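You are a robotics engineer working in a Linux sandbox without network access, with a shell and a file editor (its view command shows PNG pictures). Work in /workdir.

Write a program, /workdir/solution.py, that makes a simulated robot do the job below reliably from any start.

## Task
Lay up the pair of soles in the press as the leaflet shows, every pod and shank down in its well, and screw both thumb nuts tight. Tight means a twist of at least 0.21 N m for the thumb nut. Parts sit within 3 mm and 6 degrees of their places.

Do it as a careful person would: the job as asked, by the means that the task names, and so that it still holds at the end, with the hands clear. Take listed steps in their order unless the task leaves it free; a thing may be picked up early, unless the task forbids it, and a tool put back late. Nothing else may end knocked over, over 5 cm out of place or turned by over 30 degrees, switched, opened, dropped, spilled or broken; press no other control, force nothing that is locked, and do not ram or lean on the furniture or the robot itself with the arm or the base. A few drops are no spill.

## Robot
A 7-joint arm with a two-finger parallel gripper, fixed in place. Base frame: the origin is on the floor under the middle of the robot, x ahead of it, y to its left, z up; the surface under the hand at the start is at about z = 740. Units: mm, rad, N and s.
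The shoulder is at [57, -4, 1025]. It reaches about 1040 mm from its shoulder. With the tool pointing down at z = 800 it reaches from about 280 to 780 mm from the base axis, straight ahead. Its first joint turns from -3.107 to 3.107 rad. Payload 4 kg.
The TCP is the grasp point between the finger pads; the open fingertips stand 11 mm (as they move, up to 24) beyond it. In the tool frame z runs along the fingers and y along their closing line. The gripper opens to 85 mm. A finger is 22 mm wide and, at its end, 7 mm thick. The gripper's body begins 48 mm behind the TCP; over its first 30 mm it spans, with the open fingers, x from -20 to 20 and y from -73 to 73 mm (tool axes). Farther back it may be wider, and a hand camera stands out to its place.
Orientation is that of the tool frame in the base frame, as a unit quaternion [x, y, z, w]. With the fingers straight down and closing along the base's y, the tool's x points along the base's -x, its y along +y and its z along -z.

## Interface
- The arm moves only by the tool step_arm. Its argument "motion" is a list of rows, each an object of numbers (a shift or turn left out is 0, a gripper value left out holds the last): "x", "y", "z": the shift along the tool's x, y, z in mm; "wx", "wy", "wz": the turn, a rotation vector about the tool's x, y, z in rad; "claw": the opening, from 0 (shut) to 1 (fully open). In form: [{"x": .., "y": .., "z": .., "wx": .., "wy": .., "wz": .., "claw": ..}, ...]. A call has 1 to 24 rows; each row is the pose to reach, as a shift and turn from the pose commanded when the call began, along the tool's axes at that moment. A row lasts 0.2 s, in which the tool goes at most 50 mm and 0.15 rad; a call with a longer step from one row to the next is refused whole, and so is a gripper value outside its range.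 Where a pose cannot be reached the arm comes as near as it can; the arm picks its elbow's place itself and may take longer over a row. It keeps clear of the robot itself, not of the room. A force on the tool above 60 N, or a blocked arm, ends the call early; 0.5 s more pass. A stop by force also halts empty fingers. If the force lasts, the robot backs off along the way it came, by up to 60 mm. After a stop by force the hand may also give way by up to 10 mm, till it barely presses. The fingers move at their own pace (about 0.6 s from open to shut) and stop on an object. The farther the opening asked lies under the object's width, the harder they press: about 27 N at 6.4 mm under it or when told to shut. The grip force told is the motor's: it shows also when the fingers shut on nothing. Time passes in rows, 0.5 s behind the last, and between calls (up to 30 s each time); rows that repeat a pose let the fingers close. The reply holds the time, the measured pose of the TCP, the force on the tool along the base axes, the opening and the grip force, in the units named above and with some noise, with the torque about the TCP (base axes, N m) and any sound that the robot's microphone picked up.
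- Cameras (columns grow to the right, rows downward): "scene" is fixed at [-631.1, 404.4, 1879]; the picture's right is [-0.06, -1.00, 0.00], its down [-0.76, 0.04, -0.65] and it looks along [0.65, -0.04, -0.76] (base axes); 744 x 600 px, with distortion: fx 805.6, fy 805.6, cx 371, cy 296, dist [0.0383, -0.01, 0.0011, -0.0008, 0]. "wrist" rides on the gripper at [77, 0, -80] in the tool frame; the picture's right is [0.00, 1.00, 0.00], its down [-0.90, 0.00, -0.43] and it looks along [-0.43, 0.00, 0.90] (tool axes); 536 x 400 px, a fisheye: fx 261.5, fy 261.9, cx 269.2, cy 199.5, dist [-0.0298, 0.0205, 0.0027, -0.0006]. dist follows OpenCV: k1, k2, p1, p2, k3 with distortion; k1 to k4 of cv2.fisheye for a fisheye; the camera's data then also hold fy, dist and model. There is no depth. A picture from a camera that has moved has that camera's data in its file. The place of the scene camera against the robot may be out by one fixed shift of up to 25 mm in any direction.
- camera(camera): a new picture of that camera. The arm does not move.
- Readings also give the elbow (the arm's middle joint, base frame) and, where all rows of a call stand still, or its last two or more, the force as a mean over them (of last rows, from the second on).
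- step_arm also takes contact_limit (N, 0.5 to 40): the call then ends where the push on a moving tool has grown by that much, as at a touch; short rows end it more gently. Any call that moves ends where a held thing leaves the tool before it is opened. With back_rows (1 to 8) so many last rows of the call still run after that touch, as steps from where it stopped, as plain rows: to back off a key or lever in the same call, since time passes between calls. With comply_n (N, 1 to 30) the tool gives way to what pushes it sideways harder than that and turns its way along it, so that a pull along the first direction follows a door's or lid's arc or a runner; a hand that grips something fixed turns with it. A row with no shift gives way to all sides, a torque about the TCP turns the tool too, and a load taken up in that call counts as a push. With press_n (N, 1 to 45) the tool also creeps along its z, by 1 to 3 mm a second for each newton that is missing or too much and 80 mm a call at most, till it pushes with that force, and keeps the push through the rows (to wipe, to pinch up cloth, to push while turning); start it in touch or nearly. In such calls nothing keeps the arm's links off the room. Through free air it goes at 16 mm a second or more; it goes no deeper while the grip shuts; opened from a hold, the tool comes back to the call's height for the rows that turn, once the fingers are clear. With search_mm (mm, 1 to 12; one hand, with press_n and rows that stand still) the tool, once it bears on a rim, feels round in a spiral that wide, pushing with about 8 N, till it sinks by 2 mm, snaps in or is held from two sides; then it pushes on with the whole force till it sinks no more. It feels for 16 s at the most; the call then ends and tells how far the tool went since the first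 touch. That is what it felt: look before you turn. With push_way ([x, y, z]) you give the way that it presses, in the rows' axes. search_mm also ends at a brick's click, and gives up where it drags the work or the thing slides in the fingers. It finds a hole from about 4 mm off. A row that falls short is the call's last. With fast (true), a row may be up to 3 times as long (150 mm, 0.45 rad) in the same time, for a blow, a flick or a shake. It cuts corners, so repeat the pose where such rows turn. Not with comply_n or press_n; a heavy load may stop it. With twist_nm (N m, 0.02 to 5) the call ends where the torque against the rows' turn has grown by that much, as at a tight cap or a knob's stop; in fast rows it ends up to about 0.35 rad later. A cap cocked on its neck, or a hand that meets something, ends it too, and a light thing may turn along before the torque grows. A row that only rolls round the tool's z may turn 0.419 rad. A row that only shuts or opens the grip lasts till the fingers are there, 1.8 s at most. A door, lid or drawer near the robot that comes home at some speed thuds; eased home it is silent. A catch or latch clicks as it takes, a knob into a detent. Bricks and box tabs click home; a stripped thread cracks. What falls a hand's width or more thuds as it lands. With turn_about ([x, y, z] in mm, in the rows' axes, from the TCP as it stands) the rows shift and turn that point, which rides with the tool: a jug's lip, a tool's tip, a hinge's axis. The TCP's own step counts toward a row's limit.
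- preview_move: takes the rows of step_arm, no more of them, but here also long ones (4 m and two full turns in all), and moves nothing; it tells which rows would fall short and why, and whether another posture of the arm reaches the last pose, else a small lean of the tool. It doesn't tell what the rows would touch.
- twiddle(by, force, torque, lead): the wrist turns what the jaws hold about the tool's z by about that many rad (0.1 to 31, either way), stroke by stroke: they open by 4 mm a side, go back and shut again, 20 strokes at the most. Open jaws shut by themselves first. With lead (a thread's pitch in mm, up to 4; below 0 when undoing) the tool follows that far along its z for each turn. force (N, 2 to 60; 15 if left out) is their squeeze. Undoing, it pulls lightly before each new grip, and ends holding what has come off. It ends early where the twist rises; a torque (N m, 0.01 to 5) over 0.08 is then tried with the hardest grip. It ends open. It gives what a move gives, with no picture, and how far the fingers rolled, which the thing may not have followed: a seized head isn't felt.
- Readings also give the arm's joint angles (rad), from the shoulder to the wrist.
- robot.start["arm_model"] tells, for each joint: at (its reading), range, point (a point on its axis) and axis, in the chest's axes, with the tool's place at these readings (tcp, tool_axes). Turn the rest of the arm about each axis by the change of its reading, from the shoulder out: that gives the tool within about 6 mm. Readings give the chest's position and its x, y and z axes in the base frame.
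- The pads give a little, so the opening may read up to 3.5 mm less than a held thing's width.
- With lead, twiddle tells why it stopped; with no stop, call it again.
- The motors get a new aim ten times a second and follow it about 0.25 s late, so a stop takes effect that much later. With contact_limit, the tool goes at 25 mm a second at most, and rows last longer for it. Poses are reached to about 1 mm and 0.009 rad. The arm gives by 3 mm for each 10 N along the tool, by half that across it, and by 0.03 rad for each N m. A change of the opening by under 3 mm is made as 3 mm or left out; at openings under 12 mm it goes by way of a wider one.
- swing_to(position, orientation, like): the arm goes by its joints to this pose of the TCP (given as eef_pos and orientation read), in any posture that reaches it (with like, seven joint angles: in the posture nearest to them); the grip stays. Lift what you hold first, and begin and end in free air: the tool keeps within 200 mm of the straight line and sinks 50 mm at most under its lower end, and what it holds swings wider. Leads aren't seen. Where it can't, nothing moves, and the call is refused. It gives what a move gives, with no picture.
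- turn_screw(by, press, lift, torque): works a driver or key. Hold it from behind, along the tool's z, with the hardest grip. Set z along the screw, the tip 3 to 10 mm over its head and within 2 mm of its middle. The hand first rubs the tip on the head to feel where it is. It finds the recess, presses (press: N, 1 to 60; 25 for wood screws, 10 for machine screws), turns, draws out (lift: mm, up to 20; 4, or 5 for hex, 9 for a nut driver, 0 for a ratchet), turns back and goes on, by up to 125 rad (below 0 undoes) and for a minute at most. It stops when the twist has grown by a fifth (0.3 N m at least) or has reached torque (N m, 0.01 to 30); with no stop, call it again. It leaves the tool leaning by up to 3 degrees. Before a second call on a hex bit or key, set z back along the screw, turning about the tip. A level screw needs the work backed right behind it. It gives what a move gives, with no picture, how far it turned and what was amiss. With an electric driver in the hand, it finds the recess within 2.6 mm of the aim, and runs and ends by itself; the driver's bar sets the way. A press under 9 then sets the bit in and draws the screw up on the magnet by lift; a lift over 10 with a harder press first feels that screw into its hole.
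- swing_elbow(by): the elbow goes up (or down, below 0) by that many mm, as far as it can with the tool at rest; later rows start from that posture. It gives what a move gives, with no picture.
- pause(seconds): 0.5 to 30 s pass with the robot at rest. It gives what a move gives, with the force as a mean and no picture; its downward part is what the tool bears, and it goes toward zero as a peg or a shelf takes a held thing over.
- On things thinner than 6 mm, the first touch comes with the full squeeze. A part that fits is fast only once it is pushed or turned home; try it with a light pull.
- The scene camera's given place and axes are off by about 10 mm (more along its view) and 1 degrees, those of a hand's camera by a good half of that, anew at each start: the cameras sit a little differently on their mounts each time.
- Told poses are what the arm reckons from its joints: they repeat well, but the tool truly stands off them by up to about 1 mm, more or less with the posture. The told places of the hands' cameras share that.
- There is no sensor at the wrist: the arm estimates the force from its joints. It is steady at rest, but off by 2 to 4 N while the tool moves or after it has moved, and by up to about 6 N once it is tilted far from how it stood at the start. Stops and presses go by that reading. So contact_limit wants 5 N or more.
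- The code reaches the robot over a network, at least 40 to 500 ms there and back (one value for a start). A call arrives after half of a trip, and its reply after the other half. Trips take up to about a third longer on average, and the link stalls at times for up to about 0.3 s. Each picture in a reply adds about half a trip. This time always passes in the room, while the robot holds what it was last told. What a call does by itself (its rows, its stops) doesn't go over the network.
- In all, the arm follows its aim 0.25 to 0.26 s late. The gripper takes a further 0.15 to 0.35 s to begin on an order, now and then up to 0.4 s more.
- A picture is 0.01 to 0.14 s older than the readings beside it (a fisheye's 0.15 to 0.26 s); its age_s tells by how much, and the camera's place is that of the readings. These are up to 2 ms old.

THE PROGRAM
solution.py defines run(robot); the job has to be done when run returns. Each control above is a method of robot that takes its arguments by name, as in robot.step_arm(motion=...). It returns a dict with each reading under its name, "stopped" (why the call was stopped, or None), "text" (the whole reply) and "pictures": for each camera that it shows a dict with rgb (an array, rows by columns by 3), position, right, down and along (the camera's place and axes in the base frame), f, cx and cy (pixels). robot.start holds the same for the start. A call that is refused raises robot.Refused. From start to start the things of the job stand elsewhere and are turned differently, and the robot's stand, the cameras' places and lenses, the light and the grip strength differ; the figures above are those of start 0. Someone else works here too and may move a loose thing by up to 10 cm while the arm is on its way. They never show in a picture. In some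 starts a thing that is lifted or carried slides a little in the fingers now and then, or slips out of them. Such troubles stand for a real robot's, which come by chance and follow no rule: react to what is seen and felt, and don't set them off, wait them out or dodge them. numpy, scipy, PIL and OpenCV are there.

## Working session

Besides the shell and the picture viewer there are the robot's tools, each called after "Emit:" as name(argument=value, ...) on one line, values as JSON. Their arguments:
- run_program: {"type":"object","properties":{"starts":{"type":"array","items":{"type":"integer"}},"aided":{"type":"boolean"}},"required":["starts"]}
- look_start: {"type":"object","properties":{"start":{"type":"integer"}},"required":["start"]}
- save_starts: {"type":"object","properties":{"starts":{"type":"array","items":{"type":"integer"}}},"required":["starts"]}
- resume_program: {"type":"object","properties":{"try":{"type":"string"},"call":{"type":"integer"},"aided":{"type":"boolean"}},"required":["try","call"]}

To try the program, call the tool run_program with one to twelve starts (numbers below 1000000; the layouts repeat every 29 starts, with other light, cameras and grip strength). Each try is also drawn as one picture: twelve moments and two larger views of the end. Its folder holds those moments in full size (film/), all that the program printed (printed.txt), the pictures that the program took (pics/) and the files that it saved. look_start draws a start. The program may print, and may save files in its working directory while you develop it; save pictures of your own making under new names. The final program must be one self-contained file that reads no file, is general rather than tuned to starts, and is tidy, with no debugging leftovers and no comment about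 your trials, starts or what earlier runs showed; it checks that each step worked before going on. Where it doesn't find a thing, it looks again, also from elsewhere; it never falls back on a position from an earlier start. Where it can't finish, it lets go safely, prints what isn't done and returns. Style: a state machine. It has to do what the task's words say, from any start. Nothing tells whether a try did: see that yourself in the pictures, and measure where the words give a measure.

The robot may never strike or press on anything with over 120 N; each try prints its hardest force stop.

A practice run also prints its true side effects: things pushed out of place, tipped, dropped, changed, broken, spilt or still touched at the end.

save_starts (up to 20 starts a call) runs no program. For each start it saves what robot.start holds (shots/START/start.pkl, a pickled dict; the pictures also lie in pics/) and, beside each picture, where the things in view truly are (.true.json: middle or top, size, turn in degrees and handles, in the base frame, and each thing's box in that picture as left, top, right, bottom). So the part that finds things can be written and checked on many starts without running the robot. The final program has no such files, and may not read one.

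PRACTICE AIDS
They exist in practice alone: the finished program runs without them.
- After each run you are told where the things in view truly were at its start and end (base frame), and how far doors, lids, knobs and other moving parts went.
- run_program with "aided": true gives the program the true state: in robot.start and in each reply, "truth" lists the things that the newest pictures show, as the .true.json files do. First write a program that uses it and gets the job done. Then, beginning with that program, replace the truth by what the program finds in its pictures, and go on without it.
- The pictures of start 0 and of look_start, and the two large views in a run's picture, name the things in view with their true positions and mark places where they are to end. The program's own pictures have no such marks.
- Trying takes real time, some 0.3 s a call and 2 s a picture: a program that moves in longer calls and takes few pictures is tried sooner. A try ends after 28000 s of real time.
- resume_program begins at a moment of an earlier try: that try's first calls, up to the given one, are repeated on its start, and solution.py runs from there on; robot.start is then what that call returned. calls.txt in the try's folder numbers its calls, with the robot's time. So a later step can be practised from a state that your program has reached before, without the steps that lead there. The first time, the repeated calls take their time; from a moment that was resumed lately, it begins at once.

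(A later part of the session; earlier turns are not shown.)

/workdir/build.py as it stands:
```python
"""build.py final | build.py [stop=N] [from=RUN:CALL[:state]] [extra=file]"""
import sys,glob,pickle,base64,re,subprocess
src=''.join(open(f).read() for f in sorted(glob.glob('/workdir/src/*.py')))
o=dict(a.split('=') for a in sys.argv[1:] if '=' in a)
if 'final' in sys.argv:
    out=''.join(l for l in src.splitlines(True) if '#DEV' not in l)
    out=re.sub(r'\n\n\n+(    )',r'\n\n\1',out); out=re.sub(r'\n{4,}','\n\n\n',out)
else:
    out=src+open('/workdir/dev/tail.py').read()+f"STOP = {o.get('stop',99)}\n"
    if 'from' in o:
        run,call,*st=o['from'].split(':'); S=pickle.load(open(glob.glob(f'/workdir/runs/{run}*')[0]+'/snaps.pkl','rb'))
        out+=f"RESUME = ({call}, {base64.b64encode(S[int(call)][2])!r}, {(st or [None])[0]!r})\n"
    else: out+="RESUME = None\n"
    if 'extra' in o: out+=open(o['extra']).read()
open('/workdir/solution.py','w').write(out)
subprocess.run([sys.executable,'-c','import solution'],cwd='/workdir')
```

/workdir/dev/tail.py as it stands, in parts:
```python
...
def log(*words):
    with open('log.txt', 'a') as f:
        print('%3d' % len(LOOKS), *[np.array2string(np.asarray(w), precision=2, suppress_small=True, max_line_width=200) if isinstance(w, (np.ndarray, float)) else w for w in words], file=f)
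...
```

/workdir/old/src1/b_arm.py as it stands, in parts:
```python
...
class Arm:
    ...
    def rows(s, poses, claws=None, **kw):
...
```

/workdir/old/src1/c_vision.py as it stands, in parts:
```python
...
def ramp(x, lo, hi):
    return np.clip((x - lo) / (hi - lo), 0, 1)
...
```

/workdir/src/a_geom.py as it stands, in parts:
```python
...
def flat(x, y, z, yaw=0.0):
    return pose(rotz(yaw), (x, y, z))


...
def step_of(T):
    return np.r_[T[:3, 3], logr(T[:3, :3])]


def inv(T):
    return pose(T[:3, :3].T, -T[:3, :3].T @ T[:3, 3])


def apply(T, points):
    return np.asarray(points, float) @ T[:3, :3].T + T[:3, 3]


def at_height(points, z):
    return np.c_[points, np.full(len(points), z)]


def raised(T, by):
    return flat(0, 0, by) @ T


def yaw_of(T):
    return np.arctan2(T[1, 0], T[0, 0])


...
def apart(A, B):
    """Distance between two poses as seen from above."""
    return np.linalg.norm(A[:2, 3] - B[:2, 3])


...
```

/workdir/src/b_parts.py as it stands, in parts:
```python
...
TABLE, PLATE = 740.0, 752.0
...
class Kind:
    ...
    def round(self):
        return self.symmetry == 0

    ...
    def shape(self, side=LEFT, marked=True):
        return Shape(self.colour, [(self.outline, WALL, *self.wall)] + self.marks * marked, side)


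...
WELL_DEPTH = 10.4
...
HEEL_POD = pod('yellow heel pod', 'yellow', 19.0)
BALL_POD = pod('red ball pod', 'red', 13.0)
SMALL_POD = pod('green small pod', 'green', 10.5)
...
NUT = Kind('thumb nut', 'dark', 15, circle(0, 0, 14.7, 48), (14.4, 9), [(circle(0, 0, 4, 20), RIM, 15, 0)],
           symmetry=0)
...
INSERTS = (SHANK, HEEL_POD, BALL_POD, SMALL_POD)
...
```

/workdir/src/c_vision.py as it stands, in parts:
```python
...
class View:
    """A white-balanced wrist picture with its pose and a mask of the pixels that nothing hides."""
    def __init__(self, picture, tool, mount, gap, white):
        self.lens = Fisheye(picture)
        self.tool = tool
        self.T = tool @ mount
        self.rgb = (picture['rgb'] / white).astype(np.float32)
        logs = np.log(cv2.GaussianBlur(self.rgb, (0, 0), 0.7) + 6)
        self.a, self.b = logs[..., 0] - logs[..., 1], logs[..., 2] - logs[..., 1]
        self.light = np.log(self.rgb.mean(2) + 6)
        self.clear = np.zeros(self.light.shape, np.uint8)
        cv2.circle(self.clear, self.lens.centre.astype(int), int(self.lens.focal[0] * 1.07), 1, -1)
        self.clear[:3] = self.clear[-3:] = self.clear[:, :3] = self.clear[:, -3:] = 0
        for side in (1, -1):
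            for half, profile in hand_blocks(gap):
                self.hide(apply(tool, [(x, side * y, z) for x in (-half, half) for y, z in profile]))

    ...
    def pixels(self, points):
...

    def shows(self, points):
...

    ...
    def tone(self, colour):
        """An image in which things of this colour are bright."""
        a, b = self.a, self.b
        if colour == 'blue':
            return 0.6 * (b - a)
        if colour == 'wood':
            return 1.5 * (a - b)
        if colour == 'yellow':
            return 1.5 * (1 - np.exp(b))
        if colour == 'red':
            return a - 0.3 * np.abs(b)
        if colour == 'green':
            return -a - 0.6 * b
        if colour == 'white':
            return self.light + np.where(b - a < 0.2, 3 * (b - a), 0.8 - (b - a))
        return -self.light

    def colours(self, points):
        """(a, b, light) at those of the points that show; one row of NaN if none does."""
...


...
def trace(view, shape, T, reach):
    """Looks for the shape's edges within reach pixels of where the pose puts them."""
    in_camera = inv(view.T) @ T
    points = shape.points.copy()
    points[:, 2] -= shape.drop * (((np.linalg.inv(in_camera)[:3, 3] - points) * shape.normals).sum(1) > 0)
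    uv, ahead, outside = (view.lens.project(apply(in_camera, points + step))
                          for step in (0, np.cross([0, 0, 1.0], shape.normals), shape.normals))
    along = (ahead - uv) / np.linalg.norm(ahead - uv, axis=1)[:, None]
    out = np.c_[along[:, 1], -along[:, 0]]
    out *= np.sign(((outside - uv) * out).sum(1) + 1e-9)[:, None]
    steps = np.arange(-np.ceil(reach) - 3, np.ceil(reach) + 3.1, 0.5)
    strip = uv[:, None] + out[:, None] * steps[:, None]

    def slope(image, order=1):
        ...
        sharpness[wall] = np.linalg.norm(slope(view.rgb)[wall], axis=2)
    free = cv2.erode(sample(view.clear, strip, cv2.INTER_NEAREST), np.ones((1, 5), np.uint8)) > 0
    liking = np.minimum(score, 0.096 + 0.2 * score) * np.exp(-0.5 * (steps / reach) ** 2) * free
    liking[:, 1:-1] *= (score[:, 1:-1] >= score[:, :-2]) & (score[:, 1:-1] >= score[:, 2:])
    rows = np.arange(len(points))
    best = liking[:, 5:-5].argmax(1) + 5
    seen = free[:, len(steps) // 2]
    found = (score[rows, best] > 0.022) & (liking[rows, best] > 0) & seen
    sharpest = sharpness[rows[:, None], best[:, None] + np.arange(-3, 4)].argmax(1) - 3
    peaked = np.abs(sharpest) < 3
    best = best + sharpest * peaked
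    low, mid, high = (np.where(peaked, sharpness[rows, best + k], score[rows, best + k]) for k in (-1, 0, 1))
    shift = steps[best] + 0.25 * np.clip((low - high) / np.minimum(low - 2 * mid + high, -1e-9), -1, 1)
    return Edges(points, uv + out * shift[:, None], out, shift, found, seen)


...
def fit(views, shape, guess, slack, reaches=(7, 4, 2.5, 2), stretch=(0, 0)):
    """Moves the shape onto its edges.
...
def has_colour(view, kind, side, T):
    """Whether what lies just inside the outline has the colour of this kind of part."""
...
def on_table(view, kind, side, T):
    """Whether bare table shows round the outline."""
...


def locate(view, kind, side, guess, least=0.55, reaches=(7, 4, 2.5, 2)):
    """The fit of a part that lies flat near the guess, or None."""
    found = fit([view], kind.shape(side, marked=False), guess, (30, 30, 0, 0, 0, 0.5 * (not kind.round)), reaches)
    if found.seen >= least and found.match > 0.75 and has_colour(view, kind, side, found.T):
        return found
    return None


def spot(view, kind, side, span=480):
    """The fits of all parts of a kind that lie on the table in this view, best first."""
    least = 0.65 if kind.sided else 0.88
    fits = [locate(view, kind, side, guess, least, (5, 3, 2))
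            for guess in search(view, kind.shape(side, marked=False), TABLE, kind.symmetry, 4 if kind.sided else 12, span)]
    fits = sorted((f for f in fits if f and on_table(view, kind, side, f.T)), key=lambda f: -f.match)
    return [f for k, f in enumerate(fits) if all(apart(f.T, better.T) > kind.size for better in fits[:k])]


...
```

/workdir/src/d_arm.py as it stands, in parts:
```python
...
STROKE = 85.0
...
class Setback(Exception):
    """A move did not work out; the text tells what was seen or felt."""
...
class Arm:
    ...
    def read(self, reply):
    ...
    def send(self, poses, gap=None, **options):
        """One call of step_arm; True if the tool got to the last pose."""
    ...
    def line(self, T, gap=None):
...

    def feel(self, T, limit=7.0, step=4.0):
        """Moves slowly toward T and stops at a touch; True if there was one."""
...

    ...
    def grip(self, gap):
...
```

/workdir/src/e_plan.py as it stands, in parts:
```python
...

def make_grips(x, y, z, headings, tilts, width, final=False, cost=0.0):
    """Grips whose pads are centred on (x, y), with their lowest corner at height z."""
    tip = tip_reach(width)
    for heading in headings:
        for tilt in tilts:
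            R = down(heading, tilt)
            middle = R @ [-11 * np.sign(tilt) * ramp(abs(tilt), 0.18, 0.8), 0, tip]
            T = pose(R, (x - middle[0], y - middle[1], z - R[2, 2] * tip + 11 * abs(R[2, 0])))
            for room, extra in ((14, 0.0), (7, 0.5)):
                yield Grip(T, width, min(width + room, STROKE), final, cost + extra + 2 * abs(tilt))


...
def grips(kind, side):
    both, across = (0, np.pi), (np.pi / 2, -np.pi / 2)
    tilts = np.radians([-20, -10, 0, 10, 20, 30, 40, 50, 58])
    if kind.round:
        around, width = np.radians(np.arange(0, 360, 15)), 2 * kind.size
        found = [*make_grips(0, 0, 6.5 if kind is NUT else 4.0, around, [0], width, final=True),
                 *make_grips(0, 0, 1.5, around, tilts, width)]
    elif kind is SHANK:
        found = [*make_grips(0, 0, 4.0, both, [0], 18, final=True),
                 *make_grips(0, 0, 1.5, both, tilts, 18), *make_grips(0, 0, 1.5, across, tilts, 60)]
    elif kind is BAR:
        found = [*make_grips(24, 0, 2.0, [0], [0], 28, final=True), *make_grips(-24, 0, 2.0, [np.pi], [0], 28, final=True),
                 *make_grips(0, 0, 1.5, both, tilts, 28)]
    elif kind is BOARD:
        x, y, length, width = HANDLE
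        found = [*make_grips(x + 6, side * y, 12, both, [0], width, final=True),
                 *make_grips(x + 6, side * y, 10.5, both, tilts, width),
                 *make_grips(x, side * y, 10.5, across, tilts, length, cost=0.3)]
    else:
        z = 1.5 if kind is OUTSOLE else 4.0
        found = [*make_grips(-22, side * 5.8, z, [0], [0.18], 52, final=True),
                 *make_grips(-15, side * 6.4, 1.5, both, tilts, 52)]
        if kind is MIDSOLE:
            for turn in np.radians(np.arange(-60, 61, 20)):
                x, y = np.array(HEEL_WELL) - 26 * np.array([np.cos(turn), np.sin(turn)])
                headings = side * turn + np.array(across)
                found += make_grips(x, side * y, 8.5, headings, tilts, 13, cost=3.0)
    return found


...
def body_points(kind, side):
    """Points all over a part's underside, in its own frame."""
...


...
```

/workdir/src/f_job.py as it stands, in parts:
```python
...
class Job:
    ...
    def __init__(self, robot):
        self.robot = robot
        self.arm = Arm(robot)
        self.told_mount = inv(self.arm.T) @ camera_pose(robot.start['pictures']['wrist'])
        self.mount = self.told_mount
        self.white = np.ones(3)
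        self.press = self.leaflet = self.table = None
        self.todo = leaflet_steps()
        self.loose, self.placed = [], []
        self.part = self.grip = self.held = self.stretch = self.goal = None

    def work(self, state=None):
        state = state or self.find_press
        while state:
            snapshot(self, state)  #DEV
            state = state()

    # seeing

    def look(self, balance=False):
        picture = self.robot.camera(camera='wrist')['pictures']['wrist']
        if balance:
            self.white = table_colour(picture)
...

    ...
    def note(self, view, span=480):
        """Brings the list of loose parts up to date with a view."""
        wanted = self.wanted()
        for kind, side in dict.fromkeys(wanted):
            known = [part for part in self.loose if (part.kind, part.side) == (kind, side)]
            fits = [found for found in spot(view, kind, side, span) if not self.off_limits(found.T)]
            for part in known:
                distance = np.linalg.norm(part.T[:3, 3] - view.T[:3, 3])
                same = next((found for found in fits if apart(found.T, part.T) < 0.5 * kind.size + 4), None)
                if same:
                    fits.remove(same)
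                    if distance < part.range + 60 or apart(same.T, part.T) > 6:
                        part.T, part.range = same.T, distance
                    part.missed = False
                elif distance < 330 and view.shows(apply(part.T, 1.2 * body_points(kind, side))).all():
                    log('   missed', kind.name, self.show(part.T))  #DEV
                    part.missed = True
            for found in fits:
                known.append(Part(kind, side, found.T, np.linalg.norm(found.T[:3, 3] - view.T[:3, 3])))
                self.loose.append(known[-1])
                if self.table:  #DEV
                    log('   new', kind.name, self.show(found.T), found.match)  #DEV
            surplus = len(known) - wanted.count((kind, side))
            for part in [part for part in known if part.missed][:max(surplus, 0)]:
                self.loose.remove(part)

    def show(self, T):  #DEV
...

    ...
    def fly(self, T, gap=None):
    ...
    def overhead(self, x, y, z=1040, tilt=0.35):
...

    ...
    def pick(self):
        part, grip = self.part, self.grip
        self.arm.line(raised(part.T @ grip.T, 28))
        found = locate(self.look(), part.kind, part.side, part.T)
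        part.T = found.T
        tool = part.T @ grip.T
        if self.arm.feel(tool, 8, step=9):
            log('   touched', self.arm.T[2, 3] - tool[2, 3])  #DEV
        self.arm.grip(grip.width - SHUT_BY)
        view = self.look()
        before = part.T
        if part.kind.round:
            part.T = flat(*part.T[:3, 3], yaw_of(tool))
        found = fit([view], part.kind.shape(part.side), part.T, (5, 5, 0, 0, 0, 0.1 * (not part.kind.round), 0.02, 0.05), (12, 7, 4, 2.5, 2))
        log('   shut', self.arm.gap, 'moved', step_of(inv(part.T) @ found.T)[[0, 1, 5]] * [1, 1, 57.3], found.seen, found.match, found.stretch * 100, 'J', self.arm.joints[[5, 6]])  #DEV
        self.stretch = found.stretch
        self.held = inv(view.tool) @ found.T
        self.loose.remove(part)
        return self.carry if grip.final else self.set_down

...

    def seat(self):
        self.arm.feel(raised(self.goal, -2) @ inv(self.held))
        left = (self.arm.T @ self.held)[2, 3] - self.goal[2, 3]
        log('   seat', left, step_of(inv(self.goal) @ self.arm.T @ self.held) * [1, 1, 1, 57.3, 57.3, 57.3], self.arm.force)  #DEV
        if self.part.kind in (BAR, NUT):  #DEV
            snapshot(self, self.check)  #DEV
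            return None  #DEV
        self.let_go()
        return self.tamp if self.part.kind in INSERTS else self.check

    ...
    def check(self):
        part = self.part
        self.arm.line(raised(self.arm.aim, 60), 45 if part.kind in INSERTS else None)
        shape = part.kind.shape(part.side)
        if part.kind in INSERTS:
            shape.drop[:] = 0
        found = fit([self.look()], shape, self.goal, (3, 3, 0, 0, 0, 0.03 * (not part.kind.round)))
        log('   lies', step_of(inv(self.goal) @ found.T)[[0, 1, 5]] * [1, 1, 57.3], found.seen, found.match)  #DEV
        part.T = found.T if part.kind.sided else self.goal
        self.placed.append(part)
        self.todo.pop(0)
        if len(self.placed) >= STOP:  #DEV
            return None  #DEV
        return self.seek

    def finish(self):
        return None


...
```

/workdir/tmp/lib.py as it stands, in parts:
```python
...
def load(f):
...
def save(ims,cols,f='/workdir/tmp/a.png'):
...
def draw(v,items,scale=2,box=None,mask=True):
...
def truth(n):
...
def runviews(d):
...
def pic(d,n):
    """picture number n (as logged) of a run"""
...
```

View /workdir/tmp/a.png

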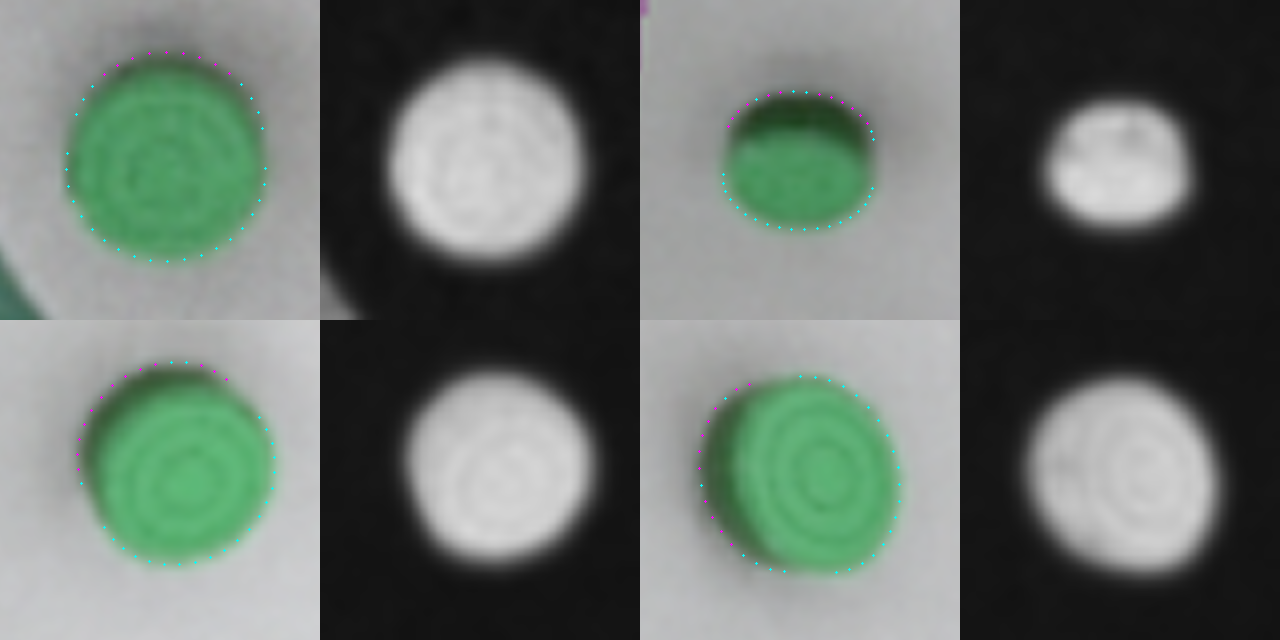

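```bash
cd /workdir; cat tmp/t_spot.py | head -40; cat > tmp/t2.py <<'E'
exec(open('tmp/lib.py').read())
NAMES={'green small pod':SMALL_POD,'red ball pod':BALL_POD,'yellow heel pod':HEEL_POD}
data=[]
for d,s,last in (('runs/014_start4',4,42),('runs/014_start5',5,50),('runs/014_start1',1,22),('runs/007_start0',0,99),('runs/007_start3',3,99),('runs/011_start0',0,30)):
    if not os.path.exists(d+'/looks.pkl'):
        vs=runviews(d)[1]
    else:
        try: vs=[pic(d,n) for n in range(7,last)]
        except Exception as e: print(d,e); continue
    for t in truth(s):
        if t['name'] in NAMES:
            k=NAMES[t['name']]; T=flat(*t['centre'][:2],TABLE)
            for v in vs:
                if np.linalg.norm(v.T[:3,3]-T[:3,3])<420 and v.shows(apply(T,1.2*body_points(k,1))).all(): data.append((k,T,v))
def score():
    for k in NAMES.values():
        fs=[(fit([v],k.shape(marked=False),T,(30,30,0,0,0,0),(5,3,2)),T) for kk,T,v in data if kk is k]
        m=np.array([f.match for f,T in fs]); e=np.array([apart(f.T,T) for f,T in fs])
        print(k.name,len(m),'match pct',np.percentile(m,[0,5,25,50]),'fail',(m<=0.75).sum(),'err',np.percentile(e,[50,90,100]))
score()
for k in NAMES.values():
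    c=np.array([np.median(v.colours(apply(T,at_height(k.outline[0]*.6,10))),0) for kk,T,v in data if kk is k]); print(k.name,np.percentile(c[:,:2],[10,50,90],axis=0).T)
old=View.tone
HUE={'green':(-0.87,-0.57),'red':(1.1,-0.1),'yellow':(0.25,-1.5)}
def tone(s,colour):
    if colour in HUE:
        c=np.exp([HUE[colour][0],0,HUE[colour][1]]).astype(np.float32); c/=np.linalg.norm(c)
        rgb=cv2.GaussianBlur(s.rgb,(0,0),0.7)
        return -K*np.linalg.norm(np.cross(rgb,c),axis=2)/(cv2.blur(s.rgb.mean(2),(25,25))+10)
    return old(s,colour)
View.tone=tone
for K in (1,): score()
E
python tmp/t2.py
```

```text
from lib import *
for d in sys.argv[1:]:
    s=int(d.split('start')[1]); c,vs=runviews(d); tr=truth(s); t=time.time()
    for k in KINDS_:
        for side in ((1,-1) if k.sided else (1,)):
            cl=[]
            for v in vs[-5:]:
                for f in spot(v,k,side):
                    for q in cl:
                        if apart(q[0].T,f.T)<12: q.append(f); break
                    else: cl.append([f])
            if len(cl)!=STOCK[k] or min(map(len,cl))<2: print(s,k.name,side,[(apply(inv(c['press']),q[0].T[:3,3])[:2].round().tolist(),[round(float(f.match),2) for f in q]) for q in cl])
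    print(time.time()-t)
green small pod 64 match pct [0.5   0.583 0.694 0.875] fail 21 err [1.07  2.111 3.867]
red ball pod 30 match pct [0.472 0.846 0.944 0.972] fail 1 err [0.718 2.309 3.327]
yellow heel pod 20 match pct [0.5   0.79  0.917 0.972] fail 1 err [1.153 2.739 3.015]
green small pod [[-0.978 -0.758 -0.207]
 [-0.623 -0.491 -0.015]]
red ball pod [[ 0.431  0.985  1.119]
 [-0.086 -0.042  0.097]]
yellow heel pod [[ 0.088  0.151  0.16 ]
 [-1.609 -1.121 -0.33 ]]
green small pod 64 match pct [0.389 0.5   0.91  1.   ] fail 14 err [1.097 1.972 3.839]
red ball pod 30 match pct [0.389 0.65  1.    1.   ] fail 2 err [0.926 2.314 3.25 ]
yellow heel pod 20 match pct [0.389 0.442 0.639 0.972] fail 7 err [1.154 2.746 3.008]
```

```bash
cd /workdir; python - <<'E'
s=open('src/c_vision.py').read()
s=s.replace("""    sharpest = sharpness[rows[:, None], best[:, None] + np.arange(-3, 4)].argmax(1) - 3
    peaked = np.abs(sharpest) < 3
    best = best + sharpest * peaked
""","""    window, farthest = np.arange(-3, 6), np.where(facing, 5, 3)
    sharpest = window[np.where(window <= farthest[:, None], sharpness[rows[:, None], best[:, None] + window], -1).argmax(1)]
    peaked = (-3 < sharpest) & (sharpest < farthest)
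    best = best + sharpest * peaked
""")
s=s.replace("""    points[:, 2] -= shape.drop * (((np.linalg.inv(in_camera)[:3, 3] - points) * shape.normals).sum(1) > 0)
""","""    facing = (shape.drop > 0) & (((np.linalg.inv(in_camera)[:3, 3] - points) * shape.normals).sum(1) > 0)
    points[:, 2] -= shape.drop * facing
""")
open('src/c_vision.py','w').write(s)
s=open('tmp/t2.py').read()
s=s[:s.index('for k in NAMES.values():\n    c=')]
s+='''
ims=[]
for k,T,v in data:
    sh=k.shape(marked=False); f=fit([v],sh,T,(30,30,0,0,0,0),(5,3,2))
    if f.match<0.85:
        u=v.pixels(T[:3,3]+[0,0,5]).round().astype(int); u=np.maximum(u,25)
        ims.append(draw(v,[(sh,f.T)],4,(u[0]-25,u[1]-25,u[0]+25,u[1]+25))); print(round(f.match,2),end=' ')
save(ims,7)
'''
open('tmp/t2.py','w').write(s)
E
python tmp/t2.py
```

```text
green small pod 64 match pct [0.611 0.667 0.917 1.   ] fail 10 err [1.06  2.027 3.841]
red ball pod 30 match pct [0.472 0.957 1.    1.   ] fail 1 err [0.89  2.314 3.327]
yellow heel pod 20 match pct [0.5   0.764 0.917 0.972] fail 1 err [1.137 2.739 3.015]
0.67 0.83 0.61 0.78 0.69 0.61 0.67 0.69 0.78 0.69 0.67 0.64 0.72 0.5 0.47 
```

View /workdir/tmp/a.png

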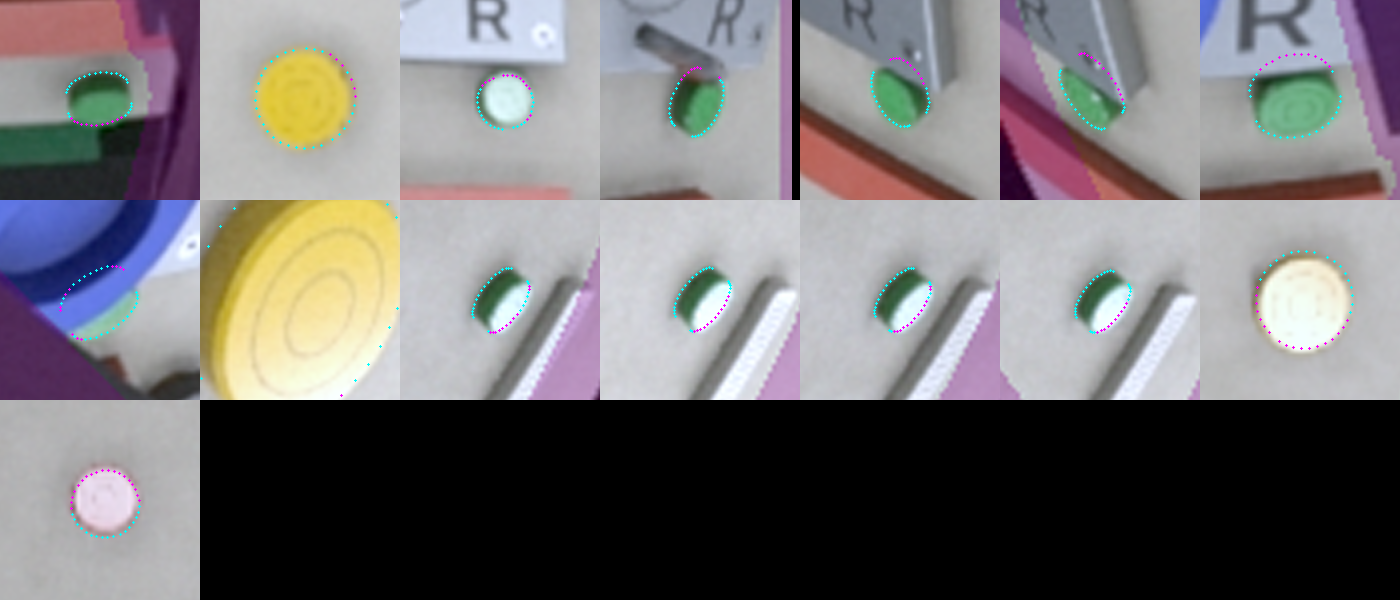

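```bash
cd /workdir; cat > tmp/t3.py <<'E'
s=open('tmp/t2.py').read(); exec(s[:s.index('ims=[]')])
old=View.tone
def tone(s,colour):
    t=old(s,colour)
    if colour in ('green','red','yellow'):
        if not hasattr(s,'glare'):
            low=s.rgb.min(2); s.glare=np.log(cv2.GaussianBlur(low,(0,0),.7)+6)-np.log(cv2.medianBlur(np.clip(s.rgb.mean(2),0,255).astype(np.uint8),MB)+6.,dtype=np.float32)
        return t+K*np.clip(s.glare-0.05,0,0.3)
    return t
View.tone=tone
for MB in (61,121):
  for k,T,v in data: v.__dict__.pop('glare',None)
  for K in (1,2): print(MB,K); score()
E
python tmp/t3.py
```

```text
green small pod 64 match pct [0.611 0.667 0.917 1.   ] fail 10 err [1.06  2.027 3.841]
red ball pod 30 match pct [0.472 0.957 1.    1.   ] fail 1 err [0.89  2.314 3.327]
yellow heel pod 20 match pct [0.5   0.764 0.917 0.972] fail 1 err [1.137 2.739 3.015]
61 1
green small pod 64 match pct [0.543 0.707 0.944 1.   ] fail 4 err [1.142 2.267 3.841]
red ball pod 30 match pct [0.944 0.957 1.    1.   ] fail 0 err [0.84  2.314 3.327]
yellow heel pod 20 match pct [0.833 0.86  0.944 0.972] fail 0 err [1.137 2.652 3.015]
61 2
green small pod 64 match pct [0.5   0.707 0.938 1.   ] fail 4 err [1.138 2.314 3.833]
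red ball pod 30 match pct [0.778 0.917 1.    1.   ] fail 0 err [0.726 2.314 3.327]
yellow heel pod 20 match pct [0.722 0.828 0.944 0.972] fail 1 err [1.137 2.652 3.015]
121 1
green small pod 64 match pct [0.556 0.707 0.938 1.   ] fail 4 err [1.157 2.065 3.841]
red ball pod 30 match pct [0.861 0.926 1.    1.   ] fail 0 err [0.81  2.314 3.327]
yellow heel pod 20 match pct [0.833 0.86  0.903 0.972] fail 0 err [1.137 2.652 3.015]
121 2
green small pod 64 match pct [0.528 0.671 0.917 1.   ] fail 6 err [1.127 2.008 3.828]
red ball pod 30 match pct [0.778 0.831 1.    1.   ] fail 0 err [0.726 2.314 3.327]
yellow heel pod 20 match pct [0.778 0.778 0.861 0.944] fail 0 err [0.972 2.652 3.015]
```

```bash
cd /workdir; python - <<'E'
s=open('src/c_vision.py').read()
s=s.replace("""        self.clear = np.zeros(self.light.shape, np.uint8)
""","""        usual = cv2.medianBlur(np.clip(self.rgb.mean(2), 0, 255).astype(np.uint8), 61).astype(np.float32)
        self.glare = np.clip(logs.min(2) - np.log(usual + 6) - 0.05, 0, 0.3)
        self.clear = np.zeros(self.light.shape, np.uint8)
""")
s=s.replace("return 1.5 * (1 - np.exp(b))\n","return 1.5 * (1 - np.exp(b)) + self.glare\n")
s=s.replace("return a - 0.3 * np.abs(b)\n","return a - 0.3 * np.abs(b) + self.glare\n")
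s=s.replace("return -a - 0.6 * b\n","return -a - 0.6 * b + self.glare\n")
open('src/c_vision.py','w').write(s)
s=open('src/e_plan.py').read()
s=s.replace('''def make_grips(x, y, z, headings, tilts, width, final=False, cost=0.0):
    """Grips whose pads are centred on (x, y), with their lowest corner at height z."""
''','''def make_grips(x, y, z, headings, tilts, width, final=False, cost=0.0, aside=0.0):
    """Grips whose pads are centred on (x, y), or so far aside of it, with their lowest corner at height z."""
''')
s=s.replace("middle = R @ [-11 * np.sign(tilt) * ramp(abs(tilt), 0.18, 0.8), 0, tip]","middle = R @ [aside - 11 * np.sign(tilt) * ramp(abs(tilt), 0.18, 0.8), 0, tip]")
s=s.replace("""        found = [*make_grips(0, 0, 6.5 if kind is NUT else 4.0, around, [0], width, final=True),
                 *make_grips(0, 0, 1.5, around, tilts, width)]
""","""        found = [*make_grips(0, 0, 6.5 if kind is NUT else 4.0, around, [0], width, final=True),
                 *make_grips(0, 0, 1.5, around, tilts, width),
                 *(grip for aside in (-6, 6) for grip in make_grips(0, 0, 2.5, around, [0], width, aside=aside))]
""")
open('src/e_plan.py','w').write(s)

s=open('src/f_job.py').read()
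s=s.replace("""            state = state()
""","""            try:
                state = state()
            except Setback as setback:
                log('!! setback in', state.__name__, str(setback)[:150])  #DEV
                self.setbacks.append(str(setback))
                state = self.recover if len(self.setbacks) < 8 else None
""")
s=s.replace("""        self.loose, self.placed = [], []
""","""        self.loose, self.placed, self.setbacks = [], [], []
""")
s=s.replace("""                    log('   missed', kind.name, self.show(part.T))  #DEV
                    part.missed = True
""","""                    part.missed = not confirm(view, part)
                    if part.missed:  #DEV
                        log('   missed', kind.name, self.show(part.T))  #DEV
""")
s=s.replace("""        found = locate(self.look(), part.kind, part.side, part.T)
        part.T = found.T
""","""        found = confirm(self.look(), part)
        if not found:
            raise Setback('it is not under the hand')
        part.T = found.T
""")
s=s.replace("""        self.stretch = found.stretch
""","""        if abs(self.arm.gap - grip.width) > 3.5 or found.match < 0.6:
            raise Setback('the fingers did not shut on it as planned')
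        self.stretch = found.stretch
""")
s=s.replace("""        self.todo.pop(0)
""","""        self.todo.pop(0)
        self.setbacks.clear()
""")
s=s.replace("""    def finish(self):
""","""    def recover(self):
        part = self.part
        if self.held is not None:
            if abs(self.arm.gap - self.grip.width) < 3.5:
                return self.set_down
            part.T = self.arm.T @ self.held
            part.T = flat(*part.T[:2, 3], TABLE, yaw_of(part.T))
            log('   lost at', self.show(self.arm.T @ self.held), self.arm.gap)  #DEV
            self.loose.append(part)
            self.held = None
        else:
            self.arm.grip(max(self.grip.opening, self.arm.gap))
        part.missed = True
        self.arm.line(raised(self.arm.aim, 80))
        return self.hunt

    def hunt(self):
        x, y, _ = apply(inv(self.press), self.part.T[:3, 3])
        for dx, dy in ((-30, 0), (-60, 110), (-60, -110)):
            self.fly(self.overhead(x + dx, y + dy, 960), STROKE)
            self.note(self.look())
            if not self.part.missed or self.part not in self.loose:
                return self.seek
        log('   not found')  #DEV

    def finish(self):
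""")
s=s.replace("""    def seat(self):
        self.arm.feel(raised(self.goal, -2) @ inv(self.held))
        left = (self.arm.T @ self.held)[2, 3] - self.goal[2, 3]
        log('   seat', left, step_of(inv(self.goal) @ self.arm.T @ self.held) * [1, 1, 1, 57.3, 57.3, 57.3], self.arm.force)  #DEV
""","""    def seat(self):
        self.arm.feel(raised(self.goal, -2) @ inv(self.held))
        left = (self.arm.T @ self.held)[2, 3] - self.goal[2, 3]
        log('   seat', left, step_of(inv(self.goal) @ self.arm.T @ self.held) * [1, 1, 1, 57.3, 57.3, 57.3], self.arm.force)  #DEV
        if self.part.kind in INSERTS and left > WELL_DEPTH - 2.2:
            self.arm.send([self.arm.aim] * 2, press_n=8, search_mm=2.5)
            self.arm.aim = self.arm.T.copy()
            log('   search', step_of(inv(self.goal) @ self.arm.T @ self.held) * [1, 1, 1, 57.3, 57.3, 57.3], self.arm.text[-400:])  #DEV
""")
open('src/f_job.py','w').write(s)
s=open('src/c_vision.py').read()
s=s.replace('''def locate(view, kind, side, guess, least=0.55, reaches=(7, 4, 2.5, 2)):
    """The fit of a part that lies flat near the guess, or None."""
    found = fit([view], kind.shape(side, marked=False), guess, (30, 30, 0, 0, 0, 0.5 * (not kind.round)), reaches)
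    if found.seen >= least and found.match > 0.75 and has_colour(view, kind, side, found.T):
        return found
    return None
''','''def locate(view, kind, side, guess, least, reaches):
    """The fit of a part that lies near the guess and in the same plane, or None."""
    found = fit([view], kind.shape(side, marked=False), guess, (30, 30, 0, 0, 0, 0.5 * (not kind.round)), reaches)
    return found if found.seen >= least and found.match > 0.75 else None


def confirm(view, part):
    """The fit of a part that still lies where it was seen, or None."""
    found = locate(view, part.kind, part.side, part.T, 0.5, (7, 4, 2.5, 2))
    return found if found and apart(found.T, part.T) < 8 else None
''')
s=s.replace("""    fits = sorted((f for f in fits if f and on_table(view, kind, side, f.T)), key=lambda f: -f.match)
""","""    fits = [f for f in fits if f and has_colour(view, kind, side, f.T) and on_table(view, kind, side, f.T)]
    fits.sort(key=lambda f: -f.match)
""")
open('src/c_vision.py','w').write(s)
E
python build.py; python tmp/t_spot.py runs/007_start0 runs/007_start1 runs/007_start3 runs/007_start4 2>&1 | cut -c1-250 || true; cd tmp; cat > /dev/null
```

```text
0 shank 1 [([-107.0, -531.0], [1.0, 1.0, 1.0]), ([187.0, -204.0], [0.8]), ([-129.0, 423.0], [1.0, 1.0, 1.0])]
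0 yellow heel pod 1 [([-194.0, -188.0], [0.81]), ([-209.0, 352.0], [1.0, 0.89, 0.94])]
0 red ball pod 1 [([-168.0, -380.0], [1.0, 1.0, 1.0]), ([-189.0, 235.0], [1.0])]
0 green small pod 1 [([-182.0, -294.0], [1.0, 1.0]), ([-164.0, -247.0], [1.0]), ([-187.0, 413.0], [1.0, 1.0, 1.0]), ([-205.0, 533.0], [1.0, 1.0])]
0 bar 1 [([-212.0, 13.0], [1.0])]
0 thumb nut 1 [([-113.0, -172.0], [1.0]), ([-168.0, 187.0], [0.94])]
7.75574254989624
1 yellow heel pod 1 [([-173.0, -238.0], [0.92]), ([-196.0, 248.0], [0.92])]
1 red ball pod 1 [([-137.0, -374.0], [1.0, 1.0, 1.0]), ([-242.0, 194.0], [0.81])]
1 bar 1 [([-189.0, -18.0], [0.96])]
1 thumb nut 1 [([-207.0, -389.0], [1.0]), ([-183.0, 179.0], [1.0])]
7.162233352661133
3 yellow heel pod 1 [([-126.0, -493.0], [0.94, 1.0]), ([-184.0, 325.0], [0.94])]
3 green small pod 1 [([-133.0, -240.0], [1.0, 1.0]), ([-161.0, -139.0], [1.0]), ([-167.0, 395.0], [1.0, 1.0, 1.0]), ([-218.0, 229.0], [1.0])]
3 bar 1 [([-226.0, -45.0], [0.99]), ([-226.0, -26.0], [0.81])]
3 thumb nut 1 [([-101.0, -380.0], [1.0, 1.0, 0.94]), ([-203.0, 170.0], [1.0])]
7.461130857467651
4 red ball pod 1 [([-201.0, -460.0], [1.0]), ([-125.0, 446.0], [1.0, 1.0, 1.0])]
4 green small pod 1 [([-142.0, -399.0], [1.0]), ([-135.0, -109.0], [1.0, 1.0]), ([-231.0, 0.0], [1.0, 0.78, 1.0, 1.0]), ([-210.0, 204.0], [1.0])]
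4 bar 1 [([-186.0, -25.0], [0.85]), ([-187.0, 1.0], [0.99])]
7.135418653488159
```

Emit:
run_program(starts=[4,5])

```text
start 4: the program ran to its end; ended at 412 s after 221 calls; force stops 0; side effects: none; picture: runs/015_start4/film.png
truly, at the start (base frame, mm): left outsole middle [498.0, 346.0, 744.0], turned -87.0 degrees; left midsole middle [616.0, -203.0, 748.0], turned -74.0 degrees; left press board middle [598.0, 634.0, 752.0], turned 68.0 degrees; yellow heel pod middle [383.0, 656.0, 745.0], turned -171.0 degrees; red ball pod middle [429.0, 590.0, 745.0], turned 19.0 degrees; green small pod middle [321.0, 145.0, 745.0], turned -93.0 degrees; green small pod middle [345.0, 349.0, 745.0], turned -87.0 degrees; white arch shank middle [367.0, 494.0, 745.0], turned -3.0 degrees; right outsole middle [556.0, -69.0, 744.0], turned -89.0 degrees; right midsole middle [504.0, 482.0, 748.0], turned -96.0 degrees; right press board middle [516.0, -397.0, 752.0], turned 136.0 degrees; yellow heel pod middle [342.0, -108.0, 745.0], turned -79.0 degrees; red ball pod middle [349.0, -314.0, 745.0], turned 73.0 degrees; green small pod middle [416.0, 36.0, 745.0], turned -73.0 degrees; green small pod middle [409.0, -253.0, 745.0], turned -89.0 degrees; white arch shank middle [392.0, -181.0, 745.0], turned -63.0 degrees
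truly, at the end (base frame, mm): left outsole middle [554.0, 200.0, 756.0], turned -91.0 degrees; left midsole middle [555.0, 199.0, 768.0], turned -90.0 degrees; left press board middle [598.0, 634.0, 752.0], turned 68.0 degrees; yellow heel pod middle [481.0, 88.0, 772.0], turned -124.0 degrees; red ball pod middle [429.0, 590.0, 745.0], turned 19.0 degrees; green small pod middle [321.0, 145.0, 745.0], turned -93.0 degrees; green small pod middle [345.0, 349.0, 745.0], turned -87.0 degrees; white arch shank middle [543.0, 205.0, 772.0], turned -89.0 degrees; right outsole middle [555.0, 90.0, 756.0], turned -89.0 degrees; right midsole middle [554.0, 89.0, 768.0], turned -90.0 degrees; right press board middle [516.0, -397.0, 752.0], turned 136.0 degrees; yellow heel pod middle [481.0, 200.0, 772.0], turned -108.0 degrees; red ball pod middle [349.0, -314.0, 745.0], turned 73.0 degrees; green small pod middle [416.0, 36.0, 745.0], turned -73.0 degrees; green small pod middle [409.0, -253.0, 745.0], turned -89.0 degrees; white arch shank middle [542.0, 83.0, 772.0], turned -90.0 degrees

start 5: the program ran to its end; ended at 453 s after 255 calls; force stops 0; side effects: sole pod2 right is still touched; picture: runs/015_start5/film.png
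truly, at the start (base frame, mm): left outsole middle [546.0, 363.0, 744.0], turned -90.0 degrees; left midsole middle [556.0, -179.0, 748.0], turned -90.0 degrees; left press board middle [641.0, 642.0, 752.0], turned -1.0 degrees; yellow heel pod middle [373.0, 326.0, 745.0], turned 96.0 degrees; red ball pod middle [490.0, 536.0, 745.0], turned 0.0 degrees; green small pod middle [321.0, 519.0, 745.0], turned -79.0 degrees; green small pod middle [389.0, 691.0, 745.0], turned -137.0 degrees; white arch shank middle [443.0, 595.0, 745.0], turned -21.0 degrees; right outsole middle [562.0, -64.0, 744.0], turned -88.0 degrees; right midsole middle [587.0, 462.0, 748.0], turned -89.0 degrees; right press board middle [680.0, -286.0, 752.0], turned -84.0 degrees; yellow heel pod middle [363.0, -275.0, 745.0], turned 35.0 degrees; red ball pod middle [505.0, -365.0, 745.0], turned -132.0 degrees; green small pod middle [398.0, -111.0, 745.0], turned -151.0 degrees; green small pod middle [388.0, -389.0, 745.0], turned 138.0 degrees; white arch shank middle [364.0, -158.0, 745.0], turned 79.0 degrees
truly, at the end (base frame, mm): left outsole middle [555.0, 200.0, 756.0], turned -90.0 degrees; left midsole middle [555.0, 201.0, 768.0], turned -90.0 degrees; left press board middle [641.0, 642.0, 752.0], turned -1.0 degrees; yellow heel pod middle [482.0, 202.0, 772.0], turned 115.0 degrees; red ball pod middle [490.0, 536.0, 745.0], turned 0.0 degrees; green small pod middle [321.0, 519.0, 745.0], turned -79.0 degrees; green small pod middle [389.0, 691.0, 745.0], turned -137.0 degrees; white arch shank middle [542.0, 206.0, 772.0], turned -90.0 degrees; right outsole middle [554.0, 91.0, 756.0], turned -90.0 degrees; right midsole middle [555.0, 91.0, 768.0], turned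 -90.0 degrees; right press board middle [680.0, -286.0, 752.0], turned -84.0 degrees; yellow heel pod middle [482.0, 89.0, 772.0], turned 124.0 degrees; green small pod middle [398.0, -111.0, 745.0], turned -151.0 degrees; green small pod middle [388.0, -389.0, 745.0], turned 138.0 degrees; white arch shank middle [543.0, 84.0, 772.0], turned 90.0 degrees; red clamp bar middle [396.0, 121.0, 745.0], turned -87.0 degrees
```

```bash
cd /workdir; grep -E "search|!!" runs/015_start*/log.txt | cut -c1-600; echo; sed -n '/small pod (left/,$p' runs/015_start4/log.txt | head -30| cut -c1-200; echo; sed -n '/small pod (left/,$p' runs/015_start5/log.txt | head -30| cut -c1-200
```

```text
runs/015_start4/log.txt: 58 !! setback in pick it is not under the hand
runs/015_start4/log.txt: 61 !! setback in pick it is not under the hand
runs/015_start4/log.txt: 64 !! setback in pick it is not under the hand
runs/015_start4/log.txt: 66 !! setback in seek not there
runs/015_start4/log.txt: 69 !! setback in pick it is not under the hand
runs/015_start4/log.txt: 71 !! setback in seek not there
runs/015_start4/log.txt: 74 !! setback in pick it is not under the hand
runs/015_start4/log.txt: 77 !! setback in seek not there
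runs/015_start5/log.txt: 59 !! setback in pick the fingers did not shut on it as planned
runs/015_start5/log.txt: 63 !! setback in pick the fingers did not shut on it as planned
runs/015_start5/log.txt: 67 !! setback in pick the fingers did not shut on it as planned
runs/015_start5/log.txt: 72 !! setback in pick the fingers did not shut on it as planned
runs/015_start5/log.txt: 76 !! setback in pick the fingers did not shut on it as planned
runs/015_start5/log.txt: 80 !! setback in pick the fingers did not shut on it as planned
runs/015_start5/log.txt: 85 !! setback in pick the fingers did not shut on it as planned
runs/015_start5/log.txt: 89 !! setback in pick the fingers did not shut on it as planned

 56 == green small pod (left) [-136.6 -111.2  -12.     0.     0.     0.2] r 359.28
 56    stage with [-0.1 -0.   0. ] 20.7
 58 !! setback in pick it is not under the hand
 59 == green small pod (left) [-137.  -109.6  -12.     0.     0.     0.2] r 359.07
 59    stage with [-0.1 -0.   0. ] 20.7
 61 !! setback in pick it is not under the hand
 62 == green small pod (left) [-136.9 -109.9  -12.     0.     0.     0.2] r 359.13
 62    stage with [-0.1 -0.   0. ] 20.7
 64 !! setback in pick it is not under the hand
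 65 == green small pod (left) [-136.9 -109.9  -12.     0.     0.     0.2] r 359.13
 65    stage with [-0.1 -0.   0. ] 20.7
 66    missed green small pod [-136.9 -109.9  -12.     0.     0.     0.2]
 66 !! setback in seek not there
 67 == green small pod (left) [-136.9 -109.9  -12.     0.     0.     0.2] r 359.13
 67    stage with [-0.1 -0.   0. ] 20.7
 69 !! setback in pick it is not under the hand
 70 == green small pod (left) [-137.3 -110.   -12.     0.     0.     0.2] r 358.75
 70    stage with [-0.1 -0.   0. ] 20.7
 71    missed green small pod [-137.3 -110.   -12.     0.     0.     0.2]
 71 !! setback in seek not there
 72 == green small pod (left) [-137.3 -110.   -12.     0.     0.     0.2] r 358.75
 72    stage with [-0.1 -0.   0. ] 20.7
 74 !! setback in pick it is not under the hand
 75    missed green small pod [-136.8 -109.9  -12.     0.     0.     0.2]
 76 == green small pod (left) [-136.8 -109.9  -12.     0.     0.     0.2] r 359.29
 76    stage with [-0.1 -0.   0. ] 20.7
 77    missed green small pod [-136.8 -109.9  -12.     0.     0.     0.2]
 77 !! setback in seek not there

 56 == green small pod (left) [-156.4 -255.6  -12.     0.     0.    -0.1] r 355.87
 59    shut 20.8 moved [-0.1 -0.5  0. ] 0.83 0.46 [-0.1   0.29] J [ 0.4  -0.31]
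 59 !! setback in pick the fingers did not shut on it as planned
 60 == green small pod (left) [-156.5 -255.9  -12.     0.     0.   -15.1] r 355.9
 63    shut 20.8 moved [0.04 0.08 0.  ] 0.85 0.39 [-0.31 -1.03] J [ 0.43 -0.16]
 63 !! setback in pick the fingers did not shut on it as planned
 64 == green small pod (left) [-156.6 -255.9  -12.     0.     0.    -0.1] r 355.76
 67    shut 20.8 moved [-0.39  0.71  0.  ] 0.86 0.53 [-0.29 -3.05] J [ 0.41 -0.34]
 67 !! setback in pick the fingers did not shut on it as planned
 68    missed green small pod [-156.6 -256.2  -12.     0.     0.   -15.1]
 69 == green small pod (left) [-156.6 -256.2  -12.     0.     0.   -15.1] r 355.93
 72    shut 20.8 moved [0.06 0.65 0.  ] 0.83 0.4 [ 0.11 -0.42] J [ 0.5  -0.39]
 72 !! setback in pick the fingers did not shut on it as planned
 73 == green small pod (left) [-156.8 -255.9  -12.     0.     0.    -0.1] r 355.63
 76    shut 20.8 moved [-0.07 -0.13  0.  ] 0.85 0.55 [-0.27 -1.66] J [ 0.47 -0.61]
 76 !! setback in pick the fingers did not shut on it as planned
 77 == green small pod (left) [-156.6 -256.   -12.     0.     0.   -15.1] r 355.87
 80    shut 20.8 moved [ 0.21 -1.35  0.  ] 0.83 0.46 [-0.18 -0.99] J [ 0.5 -0.4]
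 80 !! setback in pick the fingers did not shut on it as planned
 81    missed green small pod [-156.8 -256.2  -12.     0.     0.    -0.1]
 82 == green small pod (left) [-156.8 -256.2  -12.     0.     0.    -0.1] r 355.72
 85    shut 20.8 moved [-0.06  0.04  0.  ] 0.83 0.46 [0.18 1.32] J [0.7  1.07]
 85 !! setback in pick the fingers did not shut on it as planned
 86 == green small pod (left) [-156.8 -256.4  -12.     0.     0.   -15.1] r 355.78
 89    shut 20.8 moved [ 0.26 -0.63  0.  ] 0.86 0.44 [-0.62 -1.77] J [0.72 1.35]
 89 !! setback in pick the fingers did not shut on it as planned
```

```bash
cd /workdir; cat > tmp/t1.py <<'E'
exec(open('tmp/lib.py').read())
ims=[]
for d,n,xy in (('runs/015_start4',57,(-136.8,-110)),('runs/015_start4',58,(-136.8,-110)),('runs/015_start5',58,(-156.5,-255.9)),('runs/015_start5',59,(-156.5,-255.9)),('runs/015_start5',85,(-156.5,-255.9)),('runs/015_start5',72,(-156.5,-255.9))):
    c=np.load(d+'/calib.npz'); v=pic(d,n); T=c['press']@flat(*xy,-12)
    sh=SMALL_POD.shape()
    f=fit([v],sh,T,(5,5,0,0,0,0),(7,4,2.5,2))
    e=trace(v,sh,f.T,2); print(f.seen,f.match,[((e.found&(abs(e.shift)<1))[sh.sort==k].sum(),e.seen[sh.sort==k].sum()) for k in (0,2)])
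    u=v.pixels(T[:3,3]+[0,0,5]).round().astype(int)
    ims.append(draw(v,[(sh,f.T)],4,(u[0]-50,u[1]-50,u[0]+50,u[1]+50)))
save(ims,3)
E
python tmp/t1.py
```

```text
1.0 0.9285714285714286 [(np.int64(30), np.int64(36)), (np.int64(48), np.int64(48))]
1.0 0.8452380952380952 [(np.int64(23), np.int64(36)), (np.int64(48), np.int64(48))]
1.0 0.9761904761904762 [(np.int64(36), np.int64(36)), (np.int64(46), np.int64(48))]
0.8333333333333334 0.38571428571428573 [(np.int64(11), np.int64(22)), (np.int64(16), np.int64(48))]
0.8452380952380952 0.4788732394366197 [(np.int64(16), np.int64(23)), (np.int64(18), np.int64(48))]
0.8333333333333334 0.32857142857142857 [(np.int64(13), np.int64(22)), (np.int64(10), np.int64(48))]
```

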